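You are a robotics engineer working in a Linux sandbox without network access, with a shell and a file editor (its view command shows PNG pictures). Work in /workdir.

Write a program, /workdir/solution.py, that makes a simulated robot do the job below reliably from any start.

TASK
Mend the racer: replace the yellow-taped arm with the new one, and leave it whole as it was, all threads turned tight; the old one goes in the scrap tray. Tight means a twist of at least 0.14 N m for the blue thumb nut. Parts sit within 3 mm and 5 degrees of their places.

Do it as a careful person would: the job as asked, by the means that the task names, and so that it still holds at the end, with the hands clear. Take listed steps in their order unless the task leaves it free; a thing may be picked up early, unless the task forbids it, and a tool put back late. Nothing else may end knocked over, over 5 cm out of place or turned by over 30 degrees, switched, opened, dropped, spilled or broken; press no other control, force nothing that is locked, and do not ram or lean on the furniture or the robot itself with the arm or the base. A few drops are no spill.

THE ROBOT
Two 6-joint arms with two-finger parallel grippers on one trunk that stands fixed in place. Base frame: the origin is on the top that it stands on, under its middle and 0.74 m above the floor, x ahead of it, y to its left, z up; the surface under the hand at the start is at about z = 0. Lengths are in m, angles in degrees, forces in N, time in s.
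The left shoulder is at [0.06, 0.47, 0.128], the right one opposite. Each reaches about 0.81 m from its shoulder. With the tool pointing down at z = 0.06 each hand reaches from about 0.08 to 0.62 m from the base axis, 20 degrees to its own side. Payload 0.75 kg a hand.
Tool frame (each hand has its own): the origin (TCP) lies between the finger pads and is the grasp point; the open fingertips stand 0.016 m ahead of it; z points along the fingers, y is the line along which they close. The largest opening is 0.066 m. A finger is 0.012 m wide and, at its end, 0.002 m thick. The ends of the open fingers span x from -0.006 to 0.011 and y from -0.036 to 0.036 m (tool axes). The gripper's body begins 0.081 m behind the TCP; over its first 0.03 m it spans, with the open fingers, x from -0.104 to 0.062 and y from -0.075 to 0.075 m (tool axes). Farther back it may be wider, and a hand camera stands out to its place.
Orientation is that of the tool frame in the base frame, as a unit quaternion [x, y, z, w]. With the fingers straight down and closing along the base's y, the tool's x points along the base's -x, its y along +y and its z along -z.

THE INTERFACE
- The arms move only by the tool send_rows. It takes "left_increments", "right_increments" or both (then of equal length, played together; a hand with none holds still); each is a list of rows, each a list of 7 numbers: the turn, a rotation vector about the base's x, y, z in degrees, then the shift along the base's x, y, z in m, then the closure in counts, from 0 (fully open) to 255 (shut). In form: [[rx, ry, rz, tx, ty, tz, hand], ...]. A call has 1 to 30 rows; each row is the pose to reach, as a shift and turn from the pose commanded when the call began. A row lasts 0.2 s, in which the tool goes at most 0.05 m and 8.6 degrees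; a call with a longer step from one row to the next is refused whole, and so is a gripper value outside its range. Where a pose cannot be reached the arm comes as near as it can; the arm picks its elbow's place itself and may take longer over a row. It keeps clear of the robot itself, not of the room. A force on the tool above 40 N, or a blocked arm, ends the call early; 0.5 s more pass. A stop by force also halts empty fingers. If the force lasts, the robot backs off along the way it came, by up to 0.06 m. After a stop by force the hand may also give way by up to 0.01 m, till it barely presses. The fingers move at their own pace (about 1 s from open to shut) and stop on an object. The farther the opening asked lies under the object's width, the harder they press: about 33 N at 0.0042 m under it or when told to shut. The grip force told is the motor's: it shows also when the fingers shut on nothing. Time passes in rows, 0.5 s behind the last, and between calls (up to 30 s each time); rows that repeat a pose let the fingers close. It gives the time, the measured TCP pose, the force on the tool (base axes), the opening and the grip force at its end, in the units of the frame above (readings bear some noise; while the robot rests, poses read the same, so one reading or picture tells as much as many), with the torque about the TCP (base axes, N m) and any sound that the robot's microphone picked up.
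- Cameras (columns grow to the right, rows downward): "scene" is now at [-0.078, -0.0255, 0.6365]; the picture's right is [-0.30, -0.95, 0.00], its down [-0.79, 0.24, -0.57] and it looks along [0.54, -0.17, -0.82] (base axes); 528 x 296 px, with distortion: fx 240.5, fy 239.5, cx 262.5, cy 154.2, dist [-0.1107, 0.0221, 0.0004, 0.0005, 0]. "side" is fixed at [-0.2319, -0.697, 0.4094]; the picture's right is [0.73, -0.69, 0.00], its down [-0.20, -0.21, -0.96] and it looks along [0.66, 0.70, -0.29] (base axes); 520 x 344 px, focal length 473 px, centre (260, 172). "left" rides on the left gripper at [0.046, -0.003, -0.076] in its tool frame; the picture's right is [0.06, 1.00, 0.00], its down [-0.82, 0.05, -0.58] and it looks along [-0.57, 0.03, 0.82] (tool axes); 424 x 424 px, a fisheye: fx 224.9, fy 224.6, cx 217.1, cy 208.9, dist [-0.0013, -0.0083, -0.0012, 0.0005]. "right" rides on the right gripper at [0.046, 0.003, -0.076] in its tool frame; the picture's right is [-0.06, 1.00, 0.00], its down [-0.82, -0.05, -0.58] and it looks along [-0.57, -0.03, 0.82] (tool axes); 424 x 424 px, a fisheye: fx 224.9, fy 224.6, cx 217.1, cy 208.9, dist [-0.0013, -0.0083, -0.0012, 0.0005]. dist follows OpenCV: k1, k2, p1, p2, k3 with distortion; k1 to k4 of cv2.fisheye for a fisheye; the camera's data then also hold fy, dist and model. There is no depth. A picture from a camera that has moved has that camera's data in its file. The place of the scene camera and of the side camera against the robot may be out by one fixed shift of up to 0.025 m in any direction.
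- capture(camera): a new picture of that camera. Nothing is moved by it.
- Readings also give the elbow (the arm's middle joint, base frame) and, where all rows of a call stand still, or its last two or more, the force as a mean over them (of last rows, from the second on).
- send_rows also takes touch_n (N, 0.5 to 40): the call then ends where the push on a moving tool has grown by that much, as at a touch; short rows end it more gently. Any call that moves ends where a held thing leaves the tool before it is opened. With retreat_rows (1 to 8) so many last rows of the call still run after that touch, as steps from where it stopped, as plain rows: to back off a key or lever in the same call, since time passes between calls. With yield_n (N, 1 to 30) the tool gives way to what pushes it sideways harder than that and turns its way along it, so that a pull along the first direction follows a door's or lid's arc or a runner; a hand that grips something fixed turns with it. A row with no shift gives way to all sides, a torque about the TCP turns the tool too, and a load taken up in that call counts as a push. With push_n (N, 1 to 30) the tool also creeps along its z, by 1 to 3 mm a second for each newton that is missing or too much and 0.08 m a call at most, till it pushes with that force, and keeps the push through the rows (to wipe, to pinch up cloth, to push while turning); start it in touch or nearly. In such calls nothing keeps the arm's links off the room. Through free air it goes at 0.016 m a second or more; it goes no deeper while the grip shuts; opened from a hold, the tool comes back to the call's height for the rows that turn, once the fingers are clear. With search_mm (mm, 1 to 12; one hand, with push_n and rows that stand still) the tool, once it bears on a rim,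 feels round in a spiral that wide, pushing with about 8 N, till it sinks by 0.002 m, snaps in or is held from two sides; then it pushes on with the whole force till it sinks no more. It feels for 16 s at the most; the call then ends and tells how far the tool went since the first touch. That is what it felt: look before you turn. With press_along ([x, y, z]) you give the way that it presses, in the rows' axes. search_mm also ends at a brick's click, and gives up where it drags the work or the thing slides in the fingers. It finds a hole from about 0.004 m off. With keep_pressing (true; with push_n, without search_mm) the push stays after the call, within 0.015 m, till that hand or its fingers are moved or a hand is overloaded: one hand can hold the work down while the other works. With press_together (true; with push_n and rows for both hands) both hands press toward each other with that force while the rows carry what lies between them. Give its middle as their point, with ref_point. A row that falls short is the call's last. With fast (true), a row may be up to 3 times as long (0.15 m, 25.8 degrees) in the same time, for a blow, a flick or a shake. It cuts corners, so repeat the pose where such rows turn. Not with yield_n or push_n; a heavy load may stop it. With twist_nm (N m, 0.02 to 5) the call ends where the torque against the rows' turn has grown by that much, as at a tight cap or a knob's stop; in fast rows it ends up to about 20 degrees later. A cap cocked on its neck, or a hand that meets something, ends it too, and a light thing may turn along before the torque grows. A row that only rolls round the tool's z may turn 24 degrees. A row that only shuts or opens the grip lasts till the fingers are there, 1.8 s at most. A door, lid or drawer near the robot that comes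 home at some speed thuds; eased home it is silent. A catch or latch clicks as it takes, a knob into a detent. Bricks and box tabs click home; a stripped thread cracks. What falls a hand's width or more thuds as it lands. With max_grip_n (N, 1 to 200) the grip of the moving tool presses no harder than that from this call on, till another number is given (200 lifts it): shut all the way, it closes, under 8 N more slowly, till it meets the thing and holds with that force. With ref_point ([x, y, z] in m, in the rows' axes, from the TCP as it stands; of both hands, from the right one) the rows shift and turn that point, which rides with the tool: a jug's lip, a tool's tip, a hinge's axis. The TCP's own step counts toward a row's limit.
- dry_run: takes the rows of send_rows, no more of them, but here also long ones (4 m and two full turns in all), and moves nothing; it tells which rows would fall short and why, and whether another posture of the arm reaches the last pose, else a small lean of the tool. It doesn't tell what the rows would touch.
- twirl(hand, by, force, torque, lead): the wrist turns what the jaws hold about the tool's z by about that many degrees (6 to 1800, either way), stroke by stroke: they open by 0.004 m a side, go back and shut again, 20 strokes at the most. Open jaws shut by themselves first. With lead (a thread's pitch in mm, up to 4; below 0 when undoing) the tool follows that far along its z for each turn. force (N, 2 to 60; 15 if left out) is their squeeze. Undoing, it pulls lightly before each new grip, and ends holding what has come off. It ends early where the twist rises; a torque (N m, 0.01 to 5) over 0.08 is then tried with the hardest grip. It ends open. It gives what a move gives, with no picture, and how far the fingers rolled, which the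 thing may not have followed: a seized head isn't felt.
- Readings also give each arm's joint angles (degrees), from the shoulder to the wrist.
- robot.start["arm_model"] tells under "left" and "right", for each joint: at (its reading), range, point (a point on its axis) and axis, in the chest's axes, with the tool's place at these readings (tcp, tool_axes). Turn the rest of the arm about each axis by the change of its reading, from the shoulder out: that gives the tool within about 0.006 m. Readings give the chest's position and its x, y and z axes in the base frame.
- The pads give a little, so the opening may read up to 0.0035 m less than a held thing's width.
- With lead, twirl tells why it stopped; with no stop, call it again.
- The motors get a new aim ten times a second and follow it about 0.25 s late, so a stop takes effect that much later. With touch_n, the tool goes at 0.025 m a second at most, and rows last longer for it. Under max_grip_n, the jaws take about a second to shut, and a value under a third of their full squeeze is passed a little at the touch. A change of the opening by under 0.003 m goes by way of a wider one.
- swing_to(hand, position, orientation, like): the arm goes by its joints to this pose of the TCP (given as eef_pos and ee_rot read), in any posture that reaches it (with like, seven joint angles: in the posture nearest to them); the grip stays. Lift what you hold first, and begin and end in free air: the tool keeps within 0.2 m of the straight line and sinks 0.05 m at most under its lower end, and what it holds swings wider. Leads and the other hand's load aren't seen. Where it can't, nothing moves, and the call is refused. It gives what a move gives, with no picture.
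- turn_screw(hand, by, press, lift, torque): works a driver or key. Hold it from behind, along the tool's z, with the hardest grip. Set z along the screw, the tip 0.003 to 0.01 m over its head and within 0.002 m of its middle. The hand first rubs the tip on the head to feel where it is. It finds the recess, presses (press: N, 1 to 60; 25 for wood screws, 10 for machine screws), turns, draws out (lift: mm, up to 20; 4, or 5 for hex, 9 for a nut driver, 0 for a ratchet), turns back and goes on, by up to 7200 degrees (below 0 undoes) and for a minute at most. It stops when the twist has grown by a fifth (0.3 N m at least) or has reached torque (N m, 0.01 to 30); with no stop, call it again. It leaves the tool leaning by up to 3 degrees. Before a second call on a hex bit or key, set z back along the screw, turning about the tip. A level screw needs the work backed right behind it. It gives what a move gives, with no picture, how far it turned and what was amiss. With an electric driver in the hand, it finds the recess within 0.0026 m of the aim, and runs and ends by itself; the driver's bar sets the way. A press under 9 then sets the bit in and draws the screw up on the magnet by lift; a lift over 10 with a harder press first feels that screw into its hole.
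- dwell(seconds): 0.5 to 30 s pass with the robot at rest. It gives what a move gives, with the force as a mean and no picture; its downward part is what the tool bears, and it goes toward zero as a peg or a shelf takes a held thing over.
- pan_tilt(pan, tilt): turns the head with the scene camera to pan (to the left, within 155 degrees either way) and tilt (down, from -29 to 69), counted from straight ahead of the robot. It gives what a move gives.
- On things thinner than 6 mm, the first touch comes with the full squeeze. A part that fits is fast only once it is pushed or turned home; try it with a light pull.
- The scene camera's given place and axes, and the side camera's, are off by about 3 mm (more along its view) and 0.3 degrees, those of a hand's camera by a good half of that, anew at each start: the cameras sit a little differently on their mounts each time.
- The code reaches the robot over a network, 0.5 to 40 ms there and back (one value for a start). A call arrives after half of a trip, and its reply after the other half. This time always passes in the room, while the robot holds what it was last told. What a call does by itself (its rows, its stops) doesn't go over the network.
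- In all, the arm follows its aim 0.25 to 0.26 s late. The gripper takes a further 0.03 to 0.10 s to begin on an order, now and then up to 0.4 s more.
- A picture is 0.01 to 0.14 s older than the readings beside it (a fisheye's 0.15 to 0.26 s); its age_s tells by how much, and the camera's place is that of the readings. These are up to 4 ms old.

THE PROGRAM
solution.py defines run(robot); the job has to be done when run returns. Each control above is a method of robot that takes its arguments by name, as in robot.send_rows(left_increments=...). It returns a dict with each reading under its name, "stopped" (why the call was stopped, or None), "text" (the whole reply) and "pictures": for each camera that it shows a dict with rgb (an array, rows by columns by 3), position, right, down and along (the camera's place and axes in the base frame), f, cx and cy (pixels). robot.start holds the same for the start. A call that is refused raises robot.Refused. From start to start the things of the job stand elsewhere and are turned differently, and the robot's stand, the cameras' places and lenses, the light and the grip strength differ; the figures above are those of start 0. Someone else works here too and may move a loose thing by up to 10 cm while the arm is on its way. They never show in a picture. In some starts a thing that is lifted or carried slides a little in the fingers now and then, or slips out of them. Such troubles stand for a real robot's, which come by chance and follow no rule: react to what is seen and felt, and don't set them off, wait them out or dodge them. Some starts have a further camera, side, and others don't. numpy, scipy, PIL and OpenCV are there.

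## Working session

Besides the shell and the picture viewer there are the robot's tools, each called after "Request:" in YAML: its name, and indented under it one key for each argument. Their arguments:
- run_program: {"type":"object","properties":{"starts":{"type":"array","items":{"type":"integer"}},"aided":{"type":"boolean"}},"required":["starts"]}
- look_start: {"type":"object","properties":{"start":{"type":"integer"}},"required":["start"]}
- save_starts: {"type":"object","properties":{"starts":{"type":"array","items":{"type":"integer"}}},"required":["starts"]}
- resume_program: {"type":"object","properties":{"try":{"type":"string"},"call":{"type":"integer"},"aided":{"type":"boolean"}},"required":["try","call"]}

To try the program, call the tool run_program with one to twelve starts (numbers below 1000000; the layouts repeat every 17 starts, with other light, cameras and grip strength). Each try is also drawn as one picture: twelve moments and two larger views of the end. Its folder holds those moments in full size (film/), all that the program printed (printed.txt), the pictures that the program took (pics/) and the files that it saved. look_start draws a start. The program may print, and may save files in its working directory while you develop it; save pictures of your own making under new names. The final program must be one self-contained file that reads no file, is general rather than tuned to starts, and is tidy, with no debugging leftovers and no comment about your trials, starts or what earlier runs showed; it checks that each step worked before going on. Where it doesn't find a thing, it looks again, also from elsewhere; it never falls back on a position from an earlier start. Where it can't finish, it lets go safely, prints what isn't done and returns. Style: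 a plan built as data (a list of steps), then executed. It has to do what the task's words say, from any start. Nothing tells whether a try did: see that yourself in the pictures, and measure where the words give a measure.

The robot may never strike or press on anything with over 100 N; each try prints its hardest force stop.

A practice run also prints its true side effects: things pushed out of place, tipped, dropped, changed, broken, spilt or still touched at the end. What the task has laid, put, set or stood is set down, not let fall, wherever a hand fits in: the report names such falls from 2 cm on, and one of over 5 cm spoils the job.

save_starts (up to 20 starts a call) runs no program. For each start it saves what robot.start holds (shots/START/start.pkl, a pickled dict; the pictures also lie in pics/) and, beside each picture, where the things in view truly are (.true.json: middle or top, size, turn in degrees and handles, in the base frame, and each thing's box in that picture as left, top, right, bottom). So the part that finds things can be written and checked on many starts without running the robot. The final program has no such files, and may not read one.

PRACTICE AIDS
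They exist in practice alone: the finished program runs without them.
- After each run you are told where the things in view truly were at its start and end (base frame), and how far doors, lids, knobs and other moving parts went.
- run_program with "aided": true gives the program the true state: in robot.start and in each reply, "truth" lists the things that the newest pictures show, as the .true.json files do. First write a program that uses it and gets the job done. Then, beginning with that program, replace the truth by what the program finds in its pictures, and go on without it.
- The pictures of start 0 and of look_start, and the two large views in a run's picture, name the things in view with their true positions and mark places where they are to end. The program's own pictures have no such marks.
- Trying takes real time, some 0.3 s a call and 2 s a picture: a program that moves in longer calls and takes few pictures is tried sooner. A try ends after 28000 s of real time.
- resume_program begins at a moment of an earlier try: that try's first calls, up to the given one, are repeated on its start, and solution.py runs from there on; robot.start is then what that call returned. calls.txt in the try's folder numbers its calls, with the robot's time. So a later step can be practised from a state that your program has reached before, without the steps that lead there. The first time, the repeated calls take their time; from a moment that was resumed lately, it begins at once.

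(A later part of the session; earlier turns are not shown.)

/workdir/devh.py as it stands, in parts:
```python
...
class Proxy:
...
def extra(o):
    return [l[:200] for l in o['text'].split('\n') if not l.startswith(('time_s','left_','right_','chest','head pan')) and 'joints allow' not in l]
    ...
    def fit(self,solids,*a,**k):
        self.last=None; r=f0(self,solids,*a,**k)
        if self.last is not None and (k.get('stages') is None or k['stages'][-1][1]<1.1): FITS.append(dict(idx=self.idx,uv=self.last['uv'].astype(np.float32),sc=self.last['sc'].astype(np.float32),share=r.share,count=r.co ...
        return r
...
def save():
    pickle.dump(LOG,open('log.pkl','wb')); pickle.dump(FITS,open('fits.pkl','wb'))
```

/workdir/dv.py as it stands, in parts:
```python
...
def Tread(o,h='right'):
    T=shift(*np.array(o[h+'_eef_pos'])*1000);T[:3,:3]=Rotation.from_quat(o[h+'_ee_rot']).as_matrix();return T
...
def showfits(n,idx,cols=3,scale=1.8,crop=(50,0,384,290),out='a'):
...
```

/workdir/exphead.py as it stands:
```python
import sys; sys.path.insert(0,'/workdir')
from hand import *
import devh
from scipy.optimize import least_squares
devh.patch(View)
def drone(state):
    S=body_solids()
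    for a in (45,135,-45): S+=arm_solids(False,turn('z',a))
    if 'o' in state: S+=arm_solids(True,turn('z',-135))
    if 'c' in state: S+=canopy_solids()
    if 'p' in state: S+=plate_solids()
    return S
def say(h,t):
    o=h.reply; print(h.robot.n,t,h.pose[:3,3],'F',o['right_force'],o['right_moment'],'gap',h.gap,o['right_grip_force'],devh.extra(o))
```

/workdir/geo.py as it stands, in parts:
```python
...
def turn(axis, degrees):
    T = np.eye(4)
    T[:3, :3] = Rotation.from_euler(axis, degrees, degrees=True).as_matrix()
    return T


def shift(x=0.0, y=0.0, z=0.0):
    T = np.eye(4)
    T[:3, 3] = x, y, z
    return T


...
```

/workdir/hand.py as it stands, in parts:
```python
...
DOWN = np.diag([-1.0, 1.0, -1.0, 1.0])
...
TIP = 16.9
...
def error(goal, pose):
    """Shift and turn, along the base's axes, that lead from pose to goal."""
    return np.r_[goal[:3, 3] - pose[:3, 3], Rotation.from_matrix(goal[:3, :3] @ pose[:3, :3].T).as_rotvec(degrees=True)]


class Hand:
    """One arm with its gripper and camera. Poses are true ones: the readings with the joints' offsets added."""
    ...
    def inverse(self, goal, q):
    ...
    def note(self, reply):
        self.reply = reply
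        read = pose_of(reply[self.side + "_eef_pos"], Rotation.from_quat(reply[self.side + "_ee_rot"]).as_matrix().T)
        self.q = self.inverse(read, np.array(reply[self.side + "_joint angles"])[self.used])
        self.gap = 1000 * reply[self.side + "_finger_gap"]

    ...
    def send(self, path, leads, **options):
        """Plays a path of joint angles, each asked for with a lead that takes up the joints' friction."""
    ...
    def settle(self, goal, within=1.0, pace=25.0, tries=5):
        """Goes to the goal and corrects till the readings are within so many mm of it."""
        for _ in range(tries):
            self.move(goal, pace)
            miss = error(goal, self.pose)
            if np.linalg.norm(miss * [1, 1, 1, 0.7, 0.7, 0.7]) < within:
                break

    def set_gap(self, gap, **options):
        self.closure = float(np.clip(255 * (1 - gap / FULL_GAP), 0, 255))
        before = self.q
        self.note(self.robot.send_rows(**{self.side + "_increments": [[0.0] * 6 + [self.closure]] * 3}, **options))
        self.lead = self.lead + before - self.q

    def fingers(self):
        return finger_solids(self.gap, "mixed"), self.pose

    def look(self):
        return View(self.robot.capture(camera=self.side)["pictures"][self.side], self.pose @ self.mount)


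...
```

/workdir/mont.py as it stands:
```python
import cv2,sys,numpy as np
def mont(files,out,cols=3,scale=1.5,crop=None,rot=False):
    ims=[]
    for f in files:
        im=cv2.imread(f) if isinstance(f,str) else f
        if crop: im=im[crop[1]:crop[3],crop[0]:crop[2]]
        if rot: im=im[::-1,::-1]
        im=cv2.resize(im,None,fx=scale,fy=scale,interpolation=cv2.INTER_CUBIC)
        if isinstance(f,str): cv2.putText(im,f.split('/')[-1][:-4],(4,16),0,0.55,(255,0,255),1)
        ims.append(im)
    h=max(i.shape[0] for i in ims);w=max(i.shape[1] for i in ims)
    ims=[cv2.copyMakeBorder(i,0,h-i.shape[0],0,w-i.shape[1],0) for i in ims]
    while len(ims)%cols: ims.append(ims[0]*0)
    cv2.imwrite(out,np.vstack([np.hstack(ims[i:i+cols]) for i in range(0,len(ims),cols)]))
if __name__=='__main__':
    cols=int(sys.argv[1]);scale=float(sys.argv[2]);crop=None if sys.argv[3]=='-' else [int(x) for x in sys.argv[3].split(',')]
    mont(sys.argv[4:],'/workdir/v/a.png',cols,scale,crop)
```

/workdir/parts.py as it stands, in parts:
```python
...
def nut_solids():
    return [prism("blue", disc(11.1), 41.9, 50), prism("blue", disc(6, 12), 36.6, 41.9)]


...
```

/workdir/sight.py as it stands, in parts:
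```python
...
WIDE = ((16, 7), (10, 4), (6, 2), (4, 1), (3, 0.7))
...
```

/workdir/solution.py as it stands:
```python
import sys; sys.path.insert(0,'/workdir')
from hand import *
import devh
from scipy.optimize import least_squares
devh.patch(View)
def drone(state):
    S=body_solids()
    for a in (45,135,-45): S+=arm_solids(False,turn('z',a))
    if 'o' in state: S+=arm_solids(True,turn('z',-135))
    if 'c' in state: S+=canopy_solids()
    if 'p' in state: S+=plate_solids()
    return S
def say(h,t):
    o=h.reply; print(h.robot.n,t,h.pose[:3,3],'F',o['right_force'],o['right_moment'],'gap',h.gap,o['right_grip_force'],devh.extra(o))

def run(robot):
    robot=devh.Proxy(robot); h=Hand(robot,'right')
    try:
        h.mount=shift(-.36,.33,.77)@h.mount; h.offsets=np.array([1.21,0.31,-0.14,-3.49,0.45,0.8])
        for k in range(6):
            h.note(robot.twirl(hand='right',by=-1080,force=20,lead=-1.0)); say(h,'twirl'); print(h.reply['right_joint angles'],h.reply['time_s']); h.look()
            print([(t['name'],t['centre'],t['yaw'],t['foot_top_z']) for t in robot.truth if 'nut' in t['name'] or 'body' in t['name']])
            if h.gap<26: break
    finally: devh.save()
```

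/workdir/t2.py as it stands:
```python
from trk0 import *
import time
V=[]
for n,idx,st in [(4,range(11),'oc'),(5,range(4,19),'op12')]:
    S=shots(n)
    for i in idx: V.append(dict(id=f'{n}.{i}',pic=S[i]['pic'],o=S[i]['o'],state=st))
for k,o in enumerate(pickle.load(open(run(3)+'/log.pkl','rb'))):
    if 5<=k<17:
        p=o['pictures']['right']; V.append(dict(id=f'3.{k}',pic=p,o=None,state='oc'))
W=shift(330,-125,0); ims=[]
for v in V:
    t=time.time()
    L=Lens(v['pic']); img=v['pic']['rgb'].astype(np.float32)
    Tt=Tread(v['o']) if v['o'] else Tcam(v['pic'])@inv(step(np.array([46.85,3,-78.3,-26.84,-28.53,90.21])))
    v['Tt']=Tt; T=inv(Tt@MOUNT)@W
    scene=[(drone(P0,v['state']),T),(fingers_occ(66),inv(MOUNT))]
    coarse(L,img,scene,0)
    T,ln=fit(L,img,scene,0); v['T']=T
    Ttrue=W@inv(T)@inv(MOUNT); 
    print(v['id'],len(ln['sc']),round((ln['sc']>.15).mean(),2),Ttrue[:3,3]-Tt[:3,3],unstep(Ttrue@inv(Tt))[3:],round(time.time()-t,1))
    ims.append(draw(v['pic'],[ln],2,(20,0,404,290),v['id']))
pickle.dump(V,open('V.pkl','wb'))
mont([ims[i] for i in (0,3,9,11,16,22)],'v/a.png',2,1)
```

View /workdir/v/a.png

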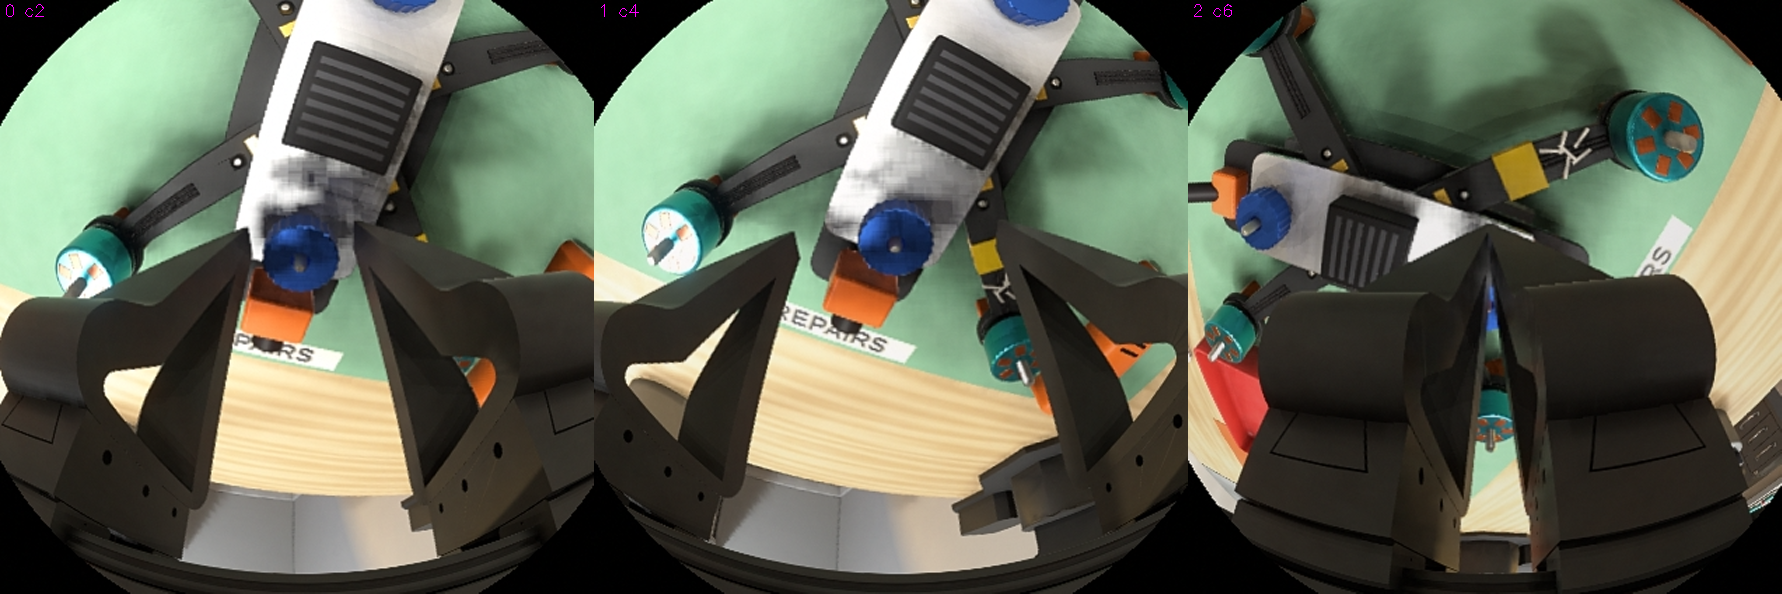

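```bash
cd /workdir && python - <<'E'
s=open('hand.py').read()
s=s.replace('''    def set_gap(''','''    def roll(self, degrees, pace=22.0, **options):
        """Turns the last joint alone."""
        n = int(np.ceil(abs(degrees) / pace))
        path = [self.q + [0, 0, 0, 0, 0, degrees * min(k / n, 1)] for k in range(1, n + 2)]
        return self.send(path, [self.lead] * len(path), **options)

    def set_gap(''')
open('hand.py','w').write(s)
open('solution.py','w').write(open('exphead.py').read()+'''
import time
def run(robot):
    robot=devh.Proxy(robot); h=Hand(robot,'right')
    try:
        h.mount=shift(-.36,.33,.77)@h.mount; h.offsets=np.array([1.21,0.31,-0.14,-3.49,0.45,0.8])
        D=shift(328.4,-127.1,0); S=drone('op'); rise=2.4
        h.set_gap(29)
        for k in range(16):
            t0=time.time()
            h.roll(160-h.q[5])
            v=h.look(); f=v.fit(S,D,[h.fingers(),(nut_solids(),D@shift(-44,0,rise)),(nut_solids(),D@shift(44))],[3,3,3,2,2,2],stages=WIDE); D=f.pose
            nt=[t for t in robot.truth if 'nut' in t['name'] and t['centre'][0]<.33][0]
            fn=v.fit(nut_solids(),D@shift(-44,0,rise),[h.fingers(),(S,D)],[.2,.2,2,.1,.1,.1]); rise=(inv(D)@fn.pose)[2,3]
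            loc=inv(D)@h.pose; yaw=np.degrees(np.arctan2(-loc[1,0],-loc[0,0]))
            g=D@shift(-44,0,41.9+rise+TIP)@turn('z',yaw)@DOWN@shift(-.5)
            e0=error(g,h.pose)[:3]
            if np.linalg.norm(e0)>1.2: h.settle(g,0.9)
            e1=error(g,h.pose)[:3]
            h.set_gap(0,max_grip_n=20); e2=error(g,h.pose)[:3]; gap=h.gap
            h.roll(-320); e3=error(g,h.pose)[:3]; m=h.reply['right_moment']; ex=devh.extra(h.reply)
            h.set_gap(29)
            print(k,f'{f.share:.2f}',D[:3,3],f'rise {rise:.2f}',nt['foot_top_z'],nt['yaw'],'e',e0,e1,e2,e3,f'gap {gap:.1f} j6 {h.q[5]:.0f}',m,ex,f'{time.time()-t0:.0f}s')
    finally: devh.save()
''')
E
```

```text
(no output)
```

Request:
resume_program:
  try: "runs/008_start0"
  call: 136
  aided: true

```text
start 0: the program crashed; ended at 504 s after 153 calls; force stops 1, the hardest at 50 N; side effects: none; picture: runs/010_start0/film.png
truly, at the start (base frame, m): arm middle [0.377, -0.172, 0.038], turned -45.0 degrees; arm middle [0.377, -0.077, 0.038], turned 45.0 degrees; arm middle [0.283, -0.078, 0.038], turned 135.0 degrees; arm middle [0.386, -0.367, 0.03], turned 39.0 degrees; silver clamp plate middle [0.33, -0.125, 0.041], turned -90.0 degrees; orange canopy middle [0.33, -0.125, 0.051], turned -90.0 degrees; yellow-taped arm middle [0.283, -0.172, 0.038], turned -135.0 degrees; scrap top [0.42, 0.08, 0.013], turned -90.0 degrees; scrap tray middle [0.42, 0.08, 0.023], turned -90.0 degrees; racer body middle [0.334, -0.125, 0.034], turned -90.0 degrees; green repair board middle [0.33, -0.125, 0.014], turned -90.0 degrees; racer leaflet middle [0.608, -0.134, 0.133], turned -91.0 degrees; landing pad middle [0.366, 0.37, 0.001], its own corners [[0.208, 0.537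, 0.001], [0.205, 0.21, 0.001], [0.535, 0.212, 0.001], [0.425, 0.393, 0.001]], 88% lying open; grey wire reel middle [0.699, 0.265, 0.377], turned 90.0 degrees
truly, at the end (base frame, m): arm middle [0.453, -0.159, 0.038], turned -48.0 degrees; arm middle [0.456, -0.064, 0.038], turned 43.0 degrees; arm middle [0.36, -0.063, 0.038], turned 136.0 degrees; arm middle [0.453, -0.355, 0.03], turned 38.0 degrees; silver clamp plate middle [0.408, -0.11, 0.041], turned -91.0 degrees; blue thumb nut middle [0.364, -0.11, 0.048], turned -115.0 degrees; blue thumb nut middle [0.451, -0.111, 0.043], turned -91.0 degrees; orange canopy middle [0.336, -0.276, 0.023], turned -90.0 degrees; yellow-taped arm middle [0.359, -0.156, 0.038], turned -137.0 degrees; scrap top [0.498, 0.094, 0.013], turned -91.0 degrees; racer body middle [0.411, -0.11, 0.034], turned -91.0 degrees; green repair board middle [0.407, -0.11, 0.014], turned -91.0 degrees; landing pad middle [0.366, 0.37, 0.001], its own corners [[0.208, 0.537, 0.001], [0.205, 0.21, 0.001], [0.535, 0.212, 0.001], [0.425, 0.393, 0.001]], 88% lying open; scrap tray middle [0.498, 0.094, 0.023], turned -91.0 degrees; racer leaflet middle [0.643, -0.138, 0.133], turned -91.0 degrees
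] rise 2.17 [0.041, 0.055] -10.0 e [-2.02 -2.48  2.74] [-1.34  0.82  2.08] [0.89 1.07 2.07] [ 2.2  -0.89  2.08] gap 21.0 j6 -160 [-0.02, 0.03, -0.01] [] 26s
8 0.77 [ 329.21 -127.42    0.51] rise 2.85 [0.041, 0.055] -104.0 e [-2.49  0.5   4.92] [0.49 0.97 1.94] [1.19 0.39 1.67] [5.64 0.32 0.34] gap 20.2 j6 -160 [-0.06, 0.01, -0.05] [] 26s
9 0.76 [ 328.16 -126.75    0.49] rise 3.30 [0.041, 0.055] 130.0 e [-2.72  1.1   5.14] [0.32 0.61 0.81] [0.33 0.82 0.83] [-10.7    8.03  -1.13] gap 21.2 j6 -82 [0.04, -0.05, 0.04] ['stopped in row 14 (right hand): the held thing left the tool; the commanded pose is now the measured one'] 24s
10 0.25 [ 332.06 -120.33   -4.26] rise 2.40 [0.041, 0.057] 123.0 e [20.44 -3.89 -8.51] [ 18.31 -13.32  -6.62] [ 18.85 -13.21  -4.12] [ 29.52 -18.37  -5.21] gap 18.2 j6 57 [0.0, 0.07, 0.09] ['stops so far: 1, the hardest at 50 N', 'stopped in row 7 (right hand): the held thing left the tool; the commanded pose is now the measured one'] 38s
11 0.26 [ 333.91 -120.25    0.12] rise 2.40 [0.041, 0.057] 76.0 e [ 26.65 -22.52  -5.52] [ 16.59 -14.55  -2.42] [ 18.   -14.5   -2.37] [ 29.5  -16.72  -2.18] gap 18.4 j6 40 [-0.05, 0.0, 0.05] ['stops so far: 2, the hardest at 50 N', 'stopped in row 8 (right hand): the held thing left the tool; the commanded pose is now the measured one'] 34s
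12 0.26 [ 333.74 -119.42    2.62] rise 2.40 [0.041, 0.057] 75.0 e [ 29.18 -21.74  -3.52] [ 14.64 -10.87  -3.76] [ 7.65 -7.32 -3.82] [-16.09   7.79  -1.24] gap 0.0 j6 -160 [-0.12, 0.03, -0.07] ['stops so far: 3, the hardest at 50 N'] 46s
13 0.11 [ 334.03 -120.62    1.06] rise 4.17 [0.041, 0.055] -117.0 e [-0.95  3.1  -0.28] [-0.52  0.77  0.48] [-0.16  1.49  0.67] [-1.76  0.32  1.25] gap 0.2 j6 -158 [-0.02, 0.01, -0.04] ['stops so far: 3, the hardest at 50 N'] 27s
14 0.09 [ 336.03 -121.59   -0.79] rise 4.17 [0.041, 0.055] -117.0 e [ 35.1  -16.91  -2.56] [-2.4   0.54  1.72] [-2.76  0.24  1.65] [-4.69 -0.38  4.47] gap 0.0 j6 -162 [0.0, -0.04, 0.0] ['stops so far: 3, the hardest at 50 N'] 35s
Traceback (most recent call last):
  File "solution.py", line 27, in run
    nt=[t for t in robot.truth if 'nut' in t['name'] and t['centre'][0]<.33][0]
       ~~~~~~~~~~~~~~~~~~~~~~~~~~~~~~~~~~~~~~~~~~~~~~~~~~~~~~~~~~~~~~~~~~~~~^^^
IndexError: list index out of range
```

```bash
cd /workdir && head -11 runs/010_start0/printed.txt; python -c "
from dv import *
showfits(10,[0,2,4,6,8,9],3,1.6,(50,0,384,330))
"
```

```text
0 0.82 [ 327.63 -128.08    0.24] rise 1.65 [0.039, 0.053] -99.0 e [ 1.46 -3.16  1.43] [-1.69  0.16  1.97] [-0.99 -0.55  1.97] [ 0.11 -1.09  1.02] gap 20.7 j6 -160 [-0.12, 0.04, -0.05] [] 26s
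1 0.83 [ 328.17 -128.13   -0.01] rise 2.29 [0.04, 0.054] -144.0 e [-2.27 -0.62  4.81] [-1.96 -1.08  1.3 ] [-0.65 -1.43  1.35] [-0.77 -1.93  0.34] gap 20.4 j6 -160 [-0.12, -0.03, -0.06] [] 28s
2 0.78 [ 328.64 -127.76    0.2 ] rise 2.41 [0.04, 0.054] 179.0 e [-2.35  0.27  3.96] [-0.71  0.05  0.14] [ 0.56 -0.02  0.15] [ 1.5  -1.03 -0.13] gap 20.6 j6 -160 [-0.11, 0.02, -0.05] [] 22s
3 0.79 [ 328.45 -127.18    0.3 ] rise 3.26 [0.041, 0.055] 142.0 e [-3.65  0.04  5.03] [-0.34  0.72  1.88] [0.44 0.94 1.78] [ 1.09 -1.33  1.15] gap 20.6 j6 -160 [-0.1, 0.08, -0.04] [] 27s
4 0.75 [ 329.1  -127.21    0.39] rise 1.95 [0.041, 0.055] 106.0 e [-2.57 -1.59  1.89] [0.5  0.96 1.8 ] [0.59 0.76 1.6 ] [ 1.78 -1.73  1.41] gap 20.6 j6 -160 [-0.07, -0.01, -0.03] [] 27s
5 0.72 [ 327.96 -126.94    0.44] rise 2.69 [0.041, 0.055] 73.0 e [-2.9   0.52  5.7 ] [-0.97 -0.84  1.79] [-0.66 -1.36  1.59] [-0.95 -2.22  1.72] gap 20.2 j6 -161 [-0.08, 0.0, -0.06] [] 28s
6 0.71 [ 328.36 -126.51    0.39] rise 3.52 [0.041, 0.055] 30.0 e [-3.4  -0.04  5.76] [-1.03 -0.63 -0.  ] [-0.56 -1.34 -0.22] [-0.61 -1.3  -0.17] gap 21.0 j6 -160 [-0.05, -0.02, -0.05] [] 28s
7 0.74 [ 329.01 -127.12    0.32] rise 2.17 [0.041, 0.055] -10.0 e [-2.02 -2.48  2.74] [-1.34  0.82  2.08] [0.89 1.07 2.07] [ 2.2  -0.89  2.08] gap 21.0 j6 -160 [-0.02, 0.03, -0.01] [] 26s
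8 0.77 [ 329.21 -127.42    0.51] rise 2.85 [0.041, 0.055] -104.0 e [-2.49  0.5   4.92] [0.49 0.97 1.94] [1.19 0.39 1.67] [5.64 0.32 0.34] gap 20.2 j6 -160 [-0.06, 0.01, -0.05] [] 26s
9 0.76 [ 328.16 -126.75    0.49] rise 3.30 [0.041, 0.055] 130.0 e [-2.72  1.1   5.14] [0.32 0.61 0.81] [0.33 0.82 0.83] [-10.7    8.03  -1.13] gap 21.2 j6 -82 [0.04, -0.05, 0.04] ['stopped in row 14 (right hand): the held thing left the tool; the commanded pose is now the measured one'] 24s
10 0.25 [ 332.06 -120.33   -4.26] rise 2.40 [0.041, 0.057] 123.0 e [20.44 -3.89 -8.51] [ 18.31 -13.32  -6.62] [ 18.85 -13.21  -4.12] [ 29.52 -18.37  -5.21] gap 18.2 j6 57 [0.0, 0.07, 0.09] ['stops so far: 1, the hardest at 50 N', 'stopped in row 7 (right hand): the held thing left the tool; the commanded pose is now the measured one'] 38s
```

View /workdir/v/a.png

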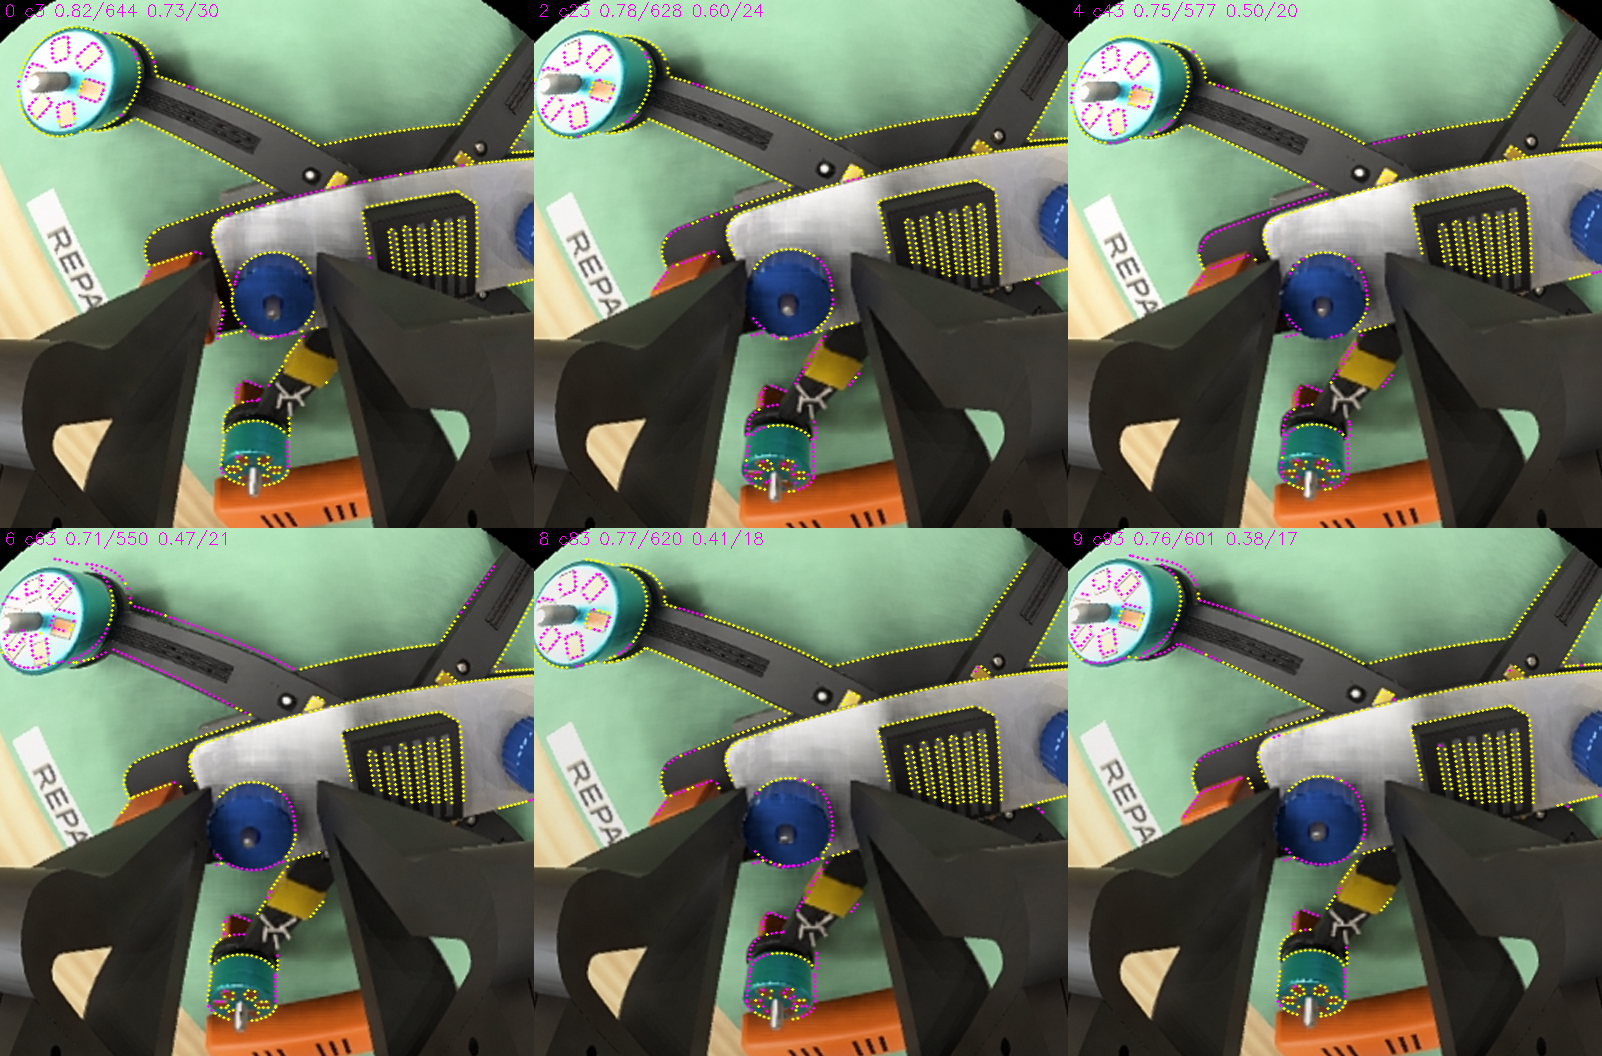

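```bash
cd /workdir && cat > sysid.py <<'E'
import pickle,sys
from hand import *
from dv import *
class R: pass
def series(n,st=0,side='right',c0=None):
    r=R(); r.start=pickle.load(open(f'shots/{st}/start.pkl','rb')); h=Hand(r,side)
    L=pickle.load(open(run(n)+'/log.pkl','rb')); C=None; out=[]
    for e in L:
        if e['kind']=='shot' or 'time_s' not in e.get('o',{}): continue
        o=e['o']; h.note(o); T=Tread(o,side)
        rows=e.get('k',{}).get(side+'_increments') if e['kind']=='send_rows' else None
        if C is None or o['stopped'] or e['kind'] not in('send_rows','dwell'): C=T.copy(); c=h.q.copy(); tag='R'; 
        elif rows:
            r_=np.array(rows[-1]); C=C.copy(); C[:3,3]+=r_[3:6]*1000; C[:3,:3]=Rotation.from_rotvec(r_[:3],degrees=True).as_matrix()@C[:3,:3]
            c=h.inverse(C,h.q); tag=f'{len(rows):2d}'
        else: tag='--'
        out.append((o['time_s'],tag,c.copy(),h.q.copy(),h.gap,(C[:3,3]-T[:3,3])))
    return out
if __name__=='__main__':
    o=series(int(sys.argv[1])); p=o[0]
    for x in o[int(sys.argv[2]):int(sys.argv[3])]:
        print(f'{x[0]:6.1f}',x[1],'dc',(x[2]-p[2])[:5],'dq',(x[3]-p[3])[:5],'c-q',(x[2]-x[3]),f'{x[4]:.0f}',x[5].round(1)); p=x
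E
python sysid.py 10 0 38
```

```text
 246.2 R dc [0. 0. 0. 0. 0.] dq [0. 0. 0. 0. 0.] c-q [0. 0. 0. 0. 0. 0.] 29 [0. 0. 0.]
 249.5 14 dc [ 0.19 -0.12  0.16 -0.42 -0.25] dq [-0.24  0.96 -1.18  0.85  1.27] c-q [ 0.43 -1.07  1.34 -1.28 -1.53  1.48] 29 [ 0.  -1.8  1.2]
 251.2  4 dc [-0.36 -0.66  0.96  0.37 -0.95] dq [-0.56 -0.59  1.02  0.27 -0.83] c-q [ 0.63 -1.14  1.28 -1.18 -1.64  0.94] 29 [-0.9 -0.2  2. ]
 252.6  4 dc [ 0.13 -0.38  0.68 -0.75 -1.6 ] dq [ 0.05 -0.37  0.71 -0.35 -1.9 ] c-q [ 0.7  -1.15  1.26 -1.57 -1.34  1.33] 29 [-1.  -1.3  2.2]
 253.9  4 dc [ 0.07 -0.01 -0.   -0.37  0.08] dq [ 0.1  -0.02  0.11 -0.71  0.21] c-q [ 0.68 -1.14  1.15 -1.23 -1.47  1.26] 29 [-1.1  0.1  2.7]
 255.2  4 dc [ 0.   -0.   -0.    0.11  0.  ] dq [-0.01 -0.22  0.13  0.33 -0.12] c-q [ 0.69 -0.93  1.02 -1.45 -1.34  1.26] 29 [-0.6 -0.2  1.7]
 256.5  4 dc [ 0.  0. -0. -0.  0.] dq [ 0.   -0.03  0.03 -0.    0.  ] c-q [ 0.69 -0.9   0.99 -1.45 -1.35  1.26] 29 [-0.5 -0.1  1.6]
 258.1  3 dc [ 0.  0. -0. -0.  0.] dq [ 0.14  0.03 -0.05 -0.    0.01] c-q [ 0.55 -0.93  1.04 -1.45 -1.36  1.28] 21 [ 0.2 -0.8  1.6]
 261.8 16 dc [ 0.2   0.58 -0.92 -0.5   1.35] dq [ 0.53  0.35 -0.74 -0.85  1.16] c-q [ 0.22 -0.69  0.86 -1.1  -1.17  0.65] 21 [ 1.4 -1.3  0.8]
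 263.1  3 dc [ 0. -0.  0. -0. -0.] dq [ 0.01 -0.03  0.32 -0.07 -0.96] c-q [ 0.2  -0.66  0.54 -1.02 -0.21  0.63] 29 [ 0.4 -2.4  2.1]
 266.9 16 dc [-0.2  -0.58  0.92  0.5  -1.35] dq [-0.86  0.28  0.01  1.08  0.06] c-q [ 0.86 -1.53  1.44 -1.61 -1.62  1.85] 29 [-1.7 -0.5  4. ]
 268.6  4 dc [-0.15 -0.07  0.01  0.11  0.  ] dq [ 0.04 -0.63  0.24 -0.03 -0.09] c-q [ 0.67 -0.96  1.21 -1.47 -1.53  1.32] 29 [-0.7 -0.7  1.1]
 269.9  4 dc [-0.  0.  0. -0. -0.] dq [ 0.04 -0.09  0.14 -0.07 -0.27] c-q [ 0.63 -0.87  1.08 -1.4  -1.26  1.26] 29 [-0.8 -0.9  1.1]
 271.2  4 dc [-0.   -0.   -0.    0.    0.08] dq [-0.08 -0.03  0.03 -0.02  0.37] c-q [ 0.72 -0.84  1.05 -1.38 -1.56  1.32] 29 [-0.7  0.4  1. ]
 272.6  4 dc [ 0.01  0.    0.   -0.   -0.06] dq [ 0.12  0.07 -0.11 -0.13  0.07] c-q [ 0.61 -0.91  1.16 -1.25 -1.68  1.15] 29 [-0.4  0.1  1. ]
 273.9  4 dc [ 0.    0.    0.   -0.   -0.12] dq [ 0.02 -0.05  0.09  0.11 -0.54] c-q [ 0.6  -0.86  1.07 -1.36 -1.26  1.2 ] 29 [-0.7 -0.9  1. ]
 275.4  3 dc [-0. -0.  0.  0. -0.] dq [ 0.04  0.02 -0.02  0.32  0.16] c-q [ 0.56 -0.88  1.09 -1.68 -1.41  1.3 ] 20 [ 0.6 -1.3  1. ]
 279.1 16 dc [ 0.18  0.57 -0.9  -0.45  1.32] dq [ 0.55  0.33 -0.72 -1.22  0.96] c-q [ 0.19 -0.63  0.92 -0.91 -1.05  0.55] 20 [ 0.7 -1.8  0.2]
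 280.5  3 dc [ 0. -0.  0. -0. -0.] dq [-0.02  0.06 -0.07  0.05 -0.31] c-q [ 0.2  -0.7   0.99 -0.96 -0.74  0.6 ] 29 [-0.1 -3.   0.3]
 284.2 16 dc [-0.17 -0.57  0.89  0.44 -1.31] dq [-0.87  0.02  0.63  1.04 -0.49] c-q [ 0.9  -1.28  1.25 -1.56 -1.56  1.74] 29 [-1.7  0.3  3.2]
 285.9  4 dc [-0.1   0.1  -0.25  0.09  0.46] dq [ 0.15 -0.62  0.38 -0.08 -0.  ] c-q [ 0.64 -0.57  0.62 -1.39 -1.1   1.15] 29 [0.1 0.7 1. ]
 287.2  4 dc [-0.   -0.   -0.    0.    0.15] dq [ 0.04  0.04 -0.22  0.01  0.65] c-q [ 0.6  -0.61  0.84 -1.39 -1.6   1.08] 29 [0.7 0.8 0.3]
 288.5  4 dc [ 0.    0.    0.   -0.01 -0.26] dq [ 0.03  0.02 -0.03 -0.02 -0.46] c-q [ 0.57 -0.63  0.87 -1.38 -1.4   1.15] 29 [0.4 0.1 0.3]
 289.9  4 dc [-0.  0. -0.  0.  0.] dq [-0.02 -0.05  0.02  0.07  0.26] c-q [ 0.59 -0.58  0.85 -1.45 -1.66  1.2 ] 29 [1.  0.8 0. ]
 291.2  4 dc [ 0.    0.    0.   -0.   -0.05] dq [ 0.06 -0.05  0.03 -0.11 -0.32] c-q [ 0.53 -0.53  0.82 -1.34 -1.4   1.1 ] 29 [ 0.6  0.1 -0.2]
 292.7  3 dc [-0.  0. -0.  0.  0.] dq [ 0.12  0.02 -0.03  0.07  0.22] c-q [ 0.41 -0.55  0.85 -1.42 -1.62  1.07] 21 [ 1.9  0.  -0.2]
 296.4 16 dc [ 0.22  0.6  -0.94 -0.55  1.37] dq [ 0.63  0.2  -0.37 -1.04  0.44] c-q [-0.   -0.15  0.28 -0.93 -0.69  0.33] 20 [ 2.9 -0.9 -0.3]
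 297.8  3 dc [ 0. -0.  0. -0. -0.] dq [-0.12  0.05 -0.05  0.05 -0.31] c-q [ 0.12 -0.2   0.33 -0.98 -0.38  0.48] 30 [ 1.5 -1.6 -0.2]
 301.5 16 dc [-0.22 -0.59  0.94  0.54 -1.37] dq [-0.98  0.64 -0.09  1.07 -0.26] c-q [ 0.88 -1.44  1.36 -1.5  -1.49  1.77] 30 [-2.1 -0.3  3.8]
 303.2  4 dc [ 0.1  -0.1  -0.03 -0.08  0.07] dq [ 0.4  -0.51  0.14 -0.09  0.13] c-q [ 0.57 -1.03  1.19 -1.5  -1.55  1.21] 30 [ 0.1 -0.9  1.7]
 304.5  4 dc [-0.    0.    0.   -0.03 -0.  ] dq [-0.07 -0.06  0.31  0.06 -0.5 ] c-q [ 0.64 -0.97  0.88 -1.6  -1.05  1.34] 30 [-0.1 -0.7  2.7]
 305.8  4 dc [-0.   -0.    0.   -0.09  0.35] dq [ 0.08 -0.22  0.07 -0.22  0.32] c-q [ 0.56 -0.76  0.81 -1.46 -1.02  1.13] 30 [ 0.1 -0.8  1.4]
 307.2  4 dc [-0.   -0.   -0.    0.    0.03] dq [-0.01  0.06 -0.16  0.02  0.57] c-q [ 0.57 -0.82  0.97 -1.48 -1.57  1.29] 30 [0.8 0.  1.1]
 308.6  4 dc [ 0.    0.    0.   -0.01 -0.31] dq [ 0.01 -0.06  0.19  0.02 -0.48] c-q [ 0.56 -0.75  0.79 -1.51 -1.4   1.31] 30 [1.1 0.3 1.5]
 310.1  3 dc [-0.  0. -0.  0.  0.] dq [ 0.06 -0.05  0.05  0.04  0.1 ] c-q [ 0.5  -0.7   0.73 -1.54 -1.5   1.27] 21 [1.9 0.5 1.4]
 313.8 16 dc [ 0.19  0.63 -0.98 -0.46  1.45] dq [ 0.6   0.49 -0.89 -0.82  0.88] c-q [ 0.08 -0.56  0.64 -1.19 -0.93  0.56] 20 [ 2.7 -1.7  0.9]
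 315.1  3 dc [ 0. -0.  0. -0. -0.] dq [-0.02 -0.04 -0.   -0.16 -0.14] c-q [ 0.09 -0.52  0.64 -1.03 -0.79  0.5 ] 29 [ 1.9 -1.8  0.6]
 318.9 16 dc [-0.18 -0.63  0.98  0.46 -1.44] dq [-0.81  0.34 -0.02  0.98 -0.6 ] c-q [ 0.72 -1.49  1.64 -1.55 -1.63  1.68] 29 [-1.7 -1.9  2.8]
```

```bash
cd /workdir && ls runs; sed -n '/^def run/,$p' runs/007_*/solution.py | head -30; python sysid.py 7 0 60 | cut -c1-150
```

```text
003_start0
004_start0
005_start0
006_start0
006_start1
006_start2
007_start0
008_start0
009_start0
010_start0
def run(robot):
    b=B(robot); C=kin0.Chain(robot.start); out=[]
    try:
        b.rows('left',[[0,0,0,0,0.03*i,0,0] for i in range(1,9)])
        cmd=geo.shift(310,-150,130); cmd[:3,:3]=DOWN
        b.last=robot.swing_to(hand='right',position=[0.31,-0.15,0.13],orientation=[0,1,0,0])
        qc=C.ik(cmd,kin0.joints(b.last)); out.append(('s',qc.copy(),b.last))
        def go(tag,dq,n=1,hold=0,**k):
            nonlocal qc
            rows=[]
            for i in range(1,n+1):
                d=kin0.diff(C.fk(qc+dq*i/n),C.fk(qc)); rows.append(list(d[3:])+list(d[:3]/1000)+[0])
            if not dq.any(): rows=[[0]*7]*n
            b.rows('right',rows+[rows[-1]]*hold,**k); qc=qc+dq; out.append((tag,qc.copy(),b.last))
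        go('pre',np.ones(6)*2,3)
        for _ in range(10): go('zero',np.zeros(6))
        for _ in range(16): go('tiny',np.ones(6)*.02)
        for _ in range(16): go('small',np.ones(6)*.08)
        for _ in range(12): go('smallhold',np.ones(6)*.08,1,4)
        for _ in range(12): go('touch',np.ones(6)*.08,touch_n=20)
        for _ in range(12): go('big',np.ones(6)*.5,4)
    finally: pickle.dump((robot.start['arm_model'],robot.start['chest position'],out),open('log.pkl','wb'))Traceback (most recent call last):
  File "/workdir/sysid.py", line 20, in <module>
    o=series(int(sys.argv[1])); p=o[0]
  File "/workdir/sysid.py", line 9, in series
    if e['kind']=='shot' or 'time_s' not in e.get('o',{}): continue
       ~^^^^^^^^
KeyError: 'kind'
```

```bash
cd /workdir && python - <<'E'
import pickle,numpy as np
from hand import *
from dv import *
class R: pass
r=R(); r.start=pickle.load(open('shots/0/start.pkl','rb')); h=Hand(r,'right')
_,_,out=pickle.load(open('runs/007_start0/log.pkl','rb'))
t0=None
for i,(tag,qc,o) in enumerate(out):
    h.note(o)
    if i%1==0 and (i<5 or i>9): print(tag[:6].ljust(6),f"{o['time_s']:5.1f}",' '.join(f'{x:5.2f}' for x in qc-h.q),'|',' '.join(f'{x:5.2f}' for x in (h.q-p if t0 else h.q*0)))
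    p=h.q.copy(); t0=1
E
```

```text
s        3.6  0.29 -0.26 -0.07  0.03 -0.08  0.16 |  0.00  0.00  0.00 -0.00  0.00  0.00
pre      4.7  0.40  0.00 -0.46  0.17  0.32  0.36 |  1.89  1.73  2.39  1.86  1.60  1.80
zero     5.4  0.35 -0.05 -0.47  0.24  0.29  0.29 |  0.05  0.05  0.02 -0.06  0.03  0.07
zero     6.1  0.39 -0.07 -0.46  0.15  0.24  0.36 | -0.04  0.03 -0.01  0.09  0.05 -0.07
zero     6.9  0.40 -0.05 -0.54  0.15  0.29  0.37 | -0.01 -0.03  0.08 -0.00 -0.05 -0.01
zero    11.2  0.31 -0.13 -0.59  0.11  0.27  0.29 |  0.01 -0.00  0.03  0.00 -0.02  0.01
zero    11.9  0.36 -0.18 -0.55  0.02  0.21  0.36 | -0.05  0.05 -0.04  0.09  0.06 -0.07
tiny    12.6  0.37 -0.14 -0.58  0.04  0.26  0.38 |  0.00 -0.02  0.05  0.00 -0.03  0.00
tiny    13.4  0.36 -0.15 -0.58  0.06  0.33  0.37 |  0.04  0.03  0.02  0.01 -0.05  0.04
tiny    14.1  0.33 -0.18 -0.50  0.14  0.26  0.32 |  0.04  0.05 -0.05 -0.07  0.09  0.06
tiny    14.8  0.35 -0.17 -0.50  0.16  0.30  0.34 | -0.00  0.01  0.01  0.00 -0.02 -0.00
tiny    15.5  0.24 -0.11 -0.57  0.17  0.38  0.35 |  0.13 -0.04  0.09  0.01 -0.06  0.01
tiny    16.2  0.25 -0.11 -0.54  0.19  0.41  0.36 |  0.01  0.02 -0.01  0.00 -0.01  0.01
tiny    17.0  0.16 -0.32 -0.57  0.10  0.07  0.30 |  0.12  0.23  0.05  0.12  0.36  0.08
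tiny    17.7  0.13 -0.36 -0.49  0.18 -0.00  0.26 |  0.04  0.05 -0.05 -0.06  0.09  0.06
tiny    18.4  0.15 -0.34 -0.47  0.20  0.02  0.28 |  0.00  0.00  0.00  0.00  0.00  0.00
tiny    19.1  0.17 -0.32 -0.45  0.22  0.04  0.30 |  0.00  0.00  0.00  0.00  0.00  0.00
tiny    19.9  0.17 -0.31 -0.44  0.24  0.08  0.30 |  0.02  0.01  0.00  0.00 -0.02  0.02
tiny    20.6  0.20 -0.35 -0.36  0.26  0.09  0.33 | -0.01  0.06 -0.06 -0.00  0.01 -0.01
tiny    21.3  0.25 -0.28 -0.48  0.09  0.23  0.09 | -0.03 -0.05  0.14  0.18 -0.12  0.25
tiny    22.0  0.26 -0.25 -0.48  0.11  0.27  0.10 |  0.01 -0.00  0.03  0.00 -0.02  0.01
tiny    22.8  0.27 -0.23 -0.49  0.13  0.31  0.11 |  0.01 -0.00  0.03  0.00 -0.02  0.01
tiny    23.5  0.32 -0.24 -0.43  0.06  0.26  0.19 | -0.03  0.03 -0.04  0.09  0.08 -0.06
small   24.2  0.15 -0.39 -0.39  0.27  0.01  0.10 |  0.25  0.23  0.05 -0.13  0.32  0.17
small   24.9 -0.04 -0.45 -0.25  0.35 -0.07 -0.10 |  0.28  0.14 -0.06 -0.00  0.16  0.28
small   25.6  0.09 -0.46 -0.17  0.22 -0.19  0.09 | -0.06  0.09  0.00  0.21  0.20 -0.12
small   26.4  0.07 -0.48 -0.06  0.38  0.03  0.05 |  0.10  0.10 -0.03 -0.08 -0.14  0.12
small   27.1  0.09 -0.39 -0.08  0.26  0.06  0.13 |  0.07 -0.01  0.10  0.20  0.04  0.00
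small   27.9 -0.04 -0.37 -0.16  0.20 -0.11 -0.19 |  0.20  0.06  0.16  0.13  0.25  0.39
small   28.6  0.03 -0.36 -0.10  0.09 -0.08 -0.06 |  0.01  0.07  0.02  0.20  0.05 -0.04
small   29.4  0.14 -0.34 -0.10  0.08  0.08  0.08 | -0.03  0.06  0.08  0.09 -0.08 -0.06
small   30.1  0.12 -0.76 -0.03  0.19  0.01  0.06 |  0.10  0.50  0.01 -0.03  0.14  0.10
small   30.8  0.03 -0.65 -0.01  0.25  0.12  0.09 |  0.17 -0.04  0.05  0.02 -0.02  0.05
small   31.5  0.04 -0.55 -0.07  0.22  0.26  0.14 |  0.07 -0.02  0.15  0.11 -0.06  0.03
small   32.2  0.10 -0.47 -0.10  0.10  0.31  0.27 |  0.02  0.00  0.11  0.19  0.03 -0.05
small   33.0  0.15 -0.55  0.03  0.25 -0.01  0.28 |  0.03  0.16 -0.05 -0.07  0.40  0.06
small   33.8  0.13 -0.45 -0.02  0.27  0.03  0.17 |  0.10 -0.02  0.13  0.06  0.04  0.20
small   34.5  0.17 -0.42 -0.06  0.14  0.15  0.16 |  0.04  0.05  0.12  0.21 -0.04  0.08
small   35.2  0.07 -0.43 -0.13  0.29  0.15  0.05 |  0.18  0.09  0.16 -0.07  0.09  0.20
smallh  36.8  0.03 -0.45 -0.17  0.41  0.35  0.00 |  0.12  0.10  0.12 -0.04 -0.13  0.12
smallh  38.3  0.13 -0.48 -0.21  0.05  0.07  0.24 | -0.02  0.12  0.11  0.44  0.36 -0.16
smallh  39.8  0.14 -0.42 -0.31  0.11  0.36  0.27 |  0.07  0.02  0.18  0.02 -0.20  0.05
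smallh  41.3  0.19 -0.32 -0.28  0.09  0.40  0.35 |  0.03 -0.03  0.05  0.10  0.04  0.00
smallh  42.8  0.20 -0.39 -0.15  0.14 -0.00  0.47 |  0.07  0.15 -0.05  0.03  0.48 -0.04
smallh  44.4  0.18 -0.25 -0.33  0.20  0.28  0.47 |  0.10 -0.06  0.26  0.02 -0.20  0.08
smallh  45.9  0.12 -0.25 -0.19  0.31  0.06  0.04 |  0.14  0.09 -0.06 -0.03  0.30  0.50
smallh  47.4  0.09 -0.15 -0.23  0.35  0.25 -0.08 |  0.11 -0.03  0.13  0.04 -0.11  0.21
smallh  48.9  0.15 -0.28 -0.19 -0.12  0.11 -0.08 |  0.01  0.22  0.03  0.54  0.22  0.07
smallh  50.5  0.08 -0.24 -0.16  0.02  0.18  0.07 |  0.15  0.04  0.06 -0.05  0.01 -0.06
smallh  52.0  0.15 -0.41 -0.09  0.09  0.11  0.14 |  0.01  0.25  0.01  0.00  0.15  0.01
smallh  53.5  0.07 -0.57 -0.03  0.12 -0.13  0.19 |  0.16  0.24  0.02  0.06  0.32  0.03
touch   54.2  0.14 -0.46 -0.06  0.18  0.04  0.16 |  0.01 -0.03  0.12  0.02 -0.09  0.12
touch   54.9  0.12 -0.35 -0.22  0.20  0.18  0.17 |  0.10 -0.03  0.24  0.06 -0.06  0.07
touch   55.7  0.14 -0.31 -0.13  0.13  0.07  0.22 |  0.07  0.04 -0.01  0.14  0.19  0.03
touch   56.4  0.06 -0.17 -0.20  0.24  0.16  0.15 |  0.15 -0.06  0.15 -0.02 -0.01  0.16
touch   57.1  0.03 -0.14 -0.33  0.10  0.28 -0.16 |  0.12  0.05  0.21  0.21 -0.04  0.38
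touch   57.8  0.01 -0.39 -0.29 -0.06  0.20 -0.21 |  0.10  0.33  0.04  0.24  0.16  0.13
touch   58.5  0.08 -0.33 -0.40 -0.02  0.33 -0.11 |  0.01  0.02  0.19  0.04 -0.04 -0.01
touch   59.3  0.19 -0.27 -0.34 -0.03  0.37  0.03 | -0.03  0.02  0.01  0.09  0.03 -0.06
touch   60.0  0.03 -0.24 -0.20  0.08  0.12 -0.16 |  0.24  0.05 -0.06 -0.03  0.33  0.26
touch   60.7 -0.05 -0.25 -0.27  0.24  0.27 -0.24 |  0.15  0.09  0.15 -0.08 -0.06  0.17
touch   61.4  0.03 -0.15 -0.24  0.32  0.37 -0.16 |  0.00 -0.01  0.04  0.00 -0.03  0.00
touch   62.2  0.13 -0.29 -0.09 -0.07  0.02 -0.04 | -0.02  0.21 -0.07  0.47  0.43 -0.04
big     63.5  0.11 -0.19 -0.05  0.07  0.20  0.08 |  0.52  0.41  0.46  0.35  0.32  0.38
big     64.8  0.10 -0.11 -0.12 -0.04  0.24  0.18 |  0.51  0.42  0.57  0.62  0.47  0.40
big     66.1  0.02  0.03 -0.13  0.14  0.26  0.11 |  0.58  0.36  0.51  0.32  0.48  0.57
big     67.5  0.19 -0.20 -0.09  0.21  0.34  0.13 |  0.33  0.73  0.46  0.43  0.41  0.48
big     68.8 -0.03 -0.34  0.07  0.32  0.22  0.06 |  0.72  0.64  0.35  0.39  0.62  0.57
big     70.1  0.20 -0.48  0.24  0.05  0.13  0.23 |  0.26  0.63  0.32  0.77  0.60  0.33
big     71.4  0.14 -0.27  0.06  0.11  0.24  0.14 |  0.56  0.29  0.69  0.44  0.38  0.60
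big     72.8  0.10 -0.26  0.11  0.21  0.31  0.29 |  0.53  0.50  0.45  0.40  0.43  0.35
big     74.1  0.10 -0.44  0.40  0.18 -0.07  0.12 |  0.51  0.68  0.21  0.53  0.89  0.67
big     75.4  0.05 -0.30  0.09  0.15  0.22  0.11 |  0.55  0.36  0.81  0.52  0.21  0.51
big     76.7  0.23 -0.35  0.23 -0.01  0.23  0.33 |  0.33  0.55  0.36  0.66  0.48  0.28
big     78.2  0.67  0.05  0.60  0.34  0.62  0.24 |  0.05  0.09  0.14  0.15  0.12  0.59
```

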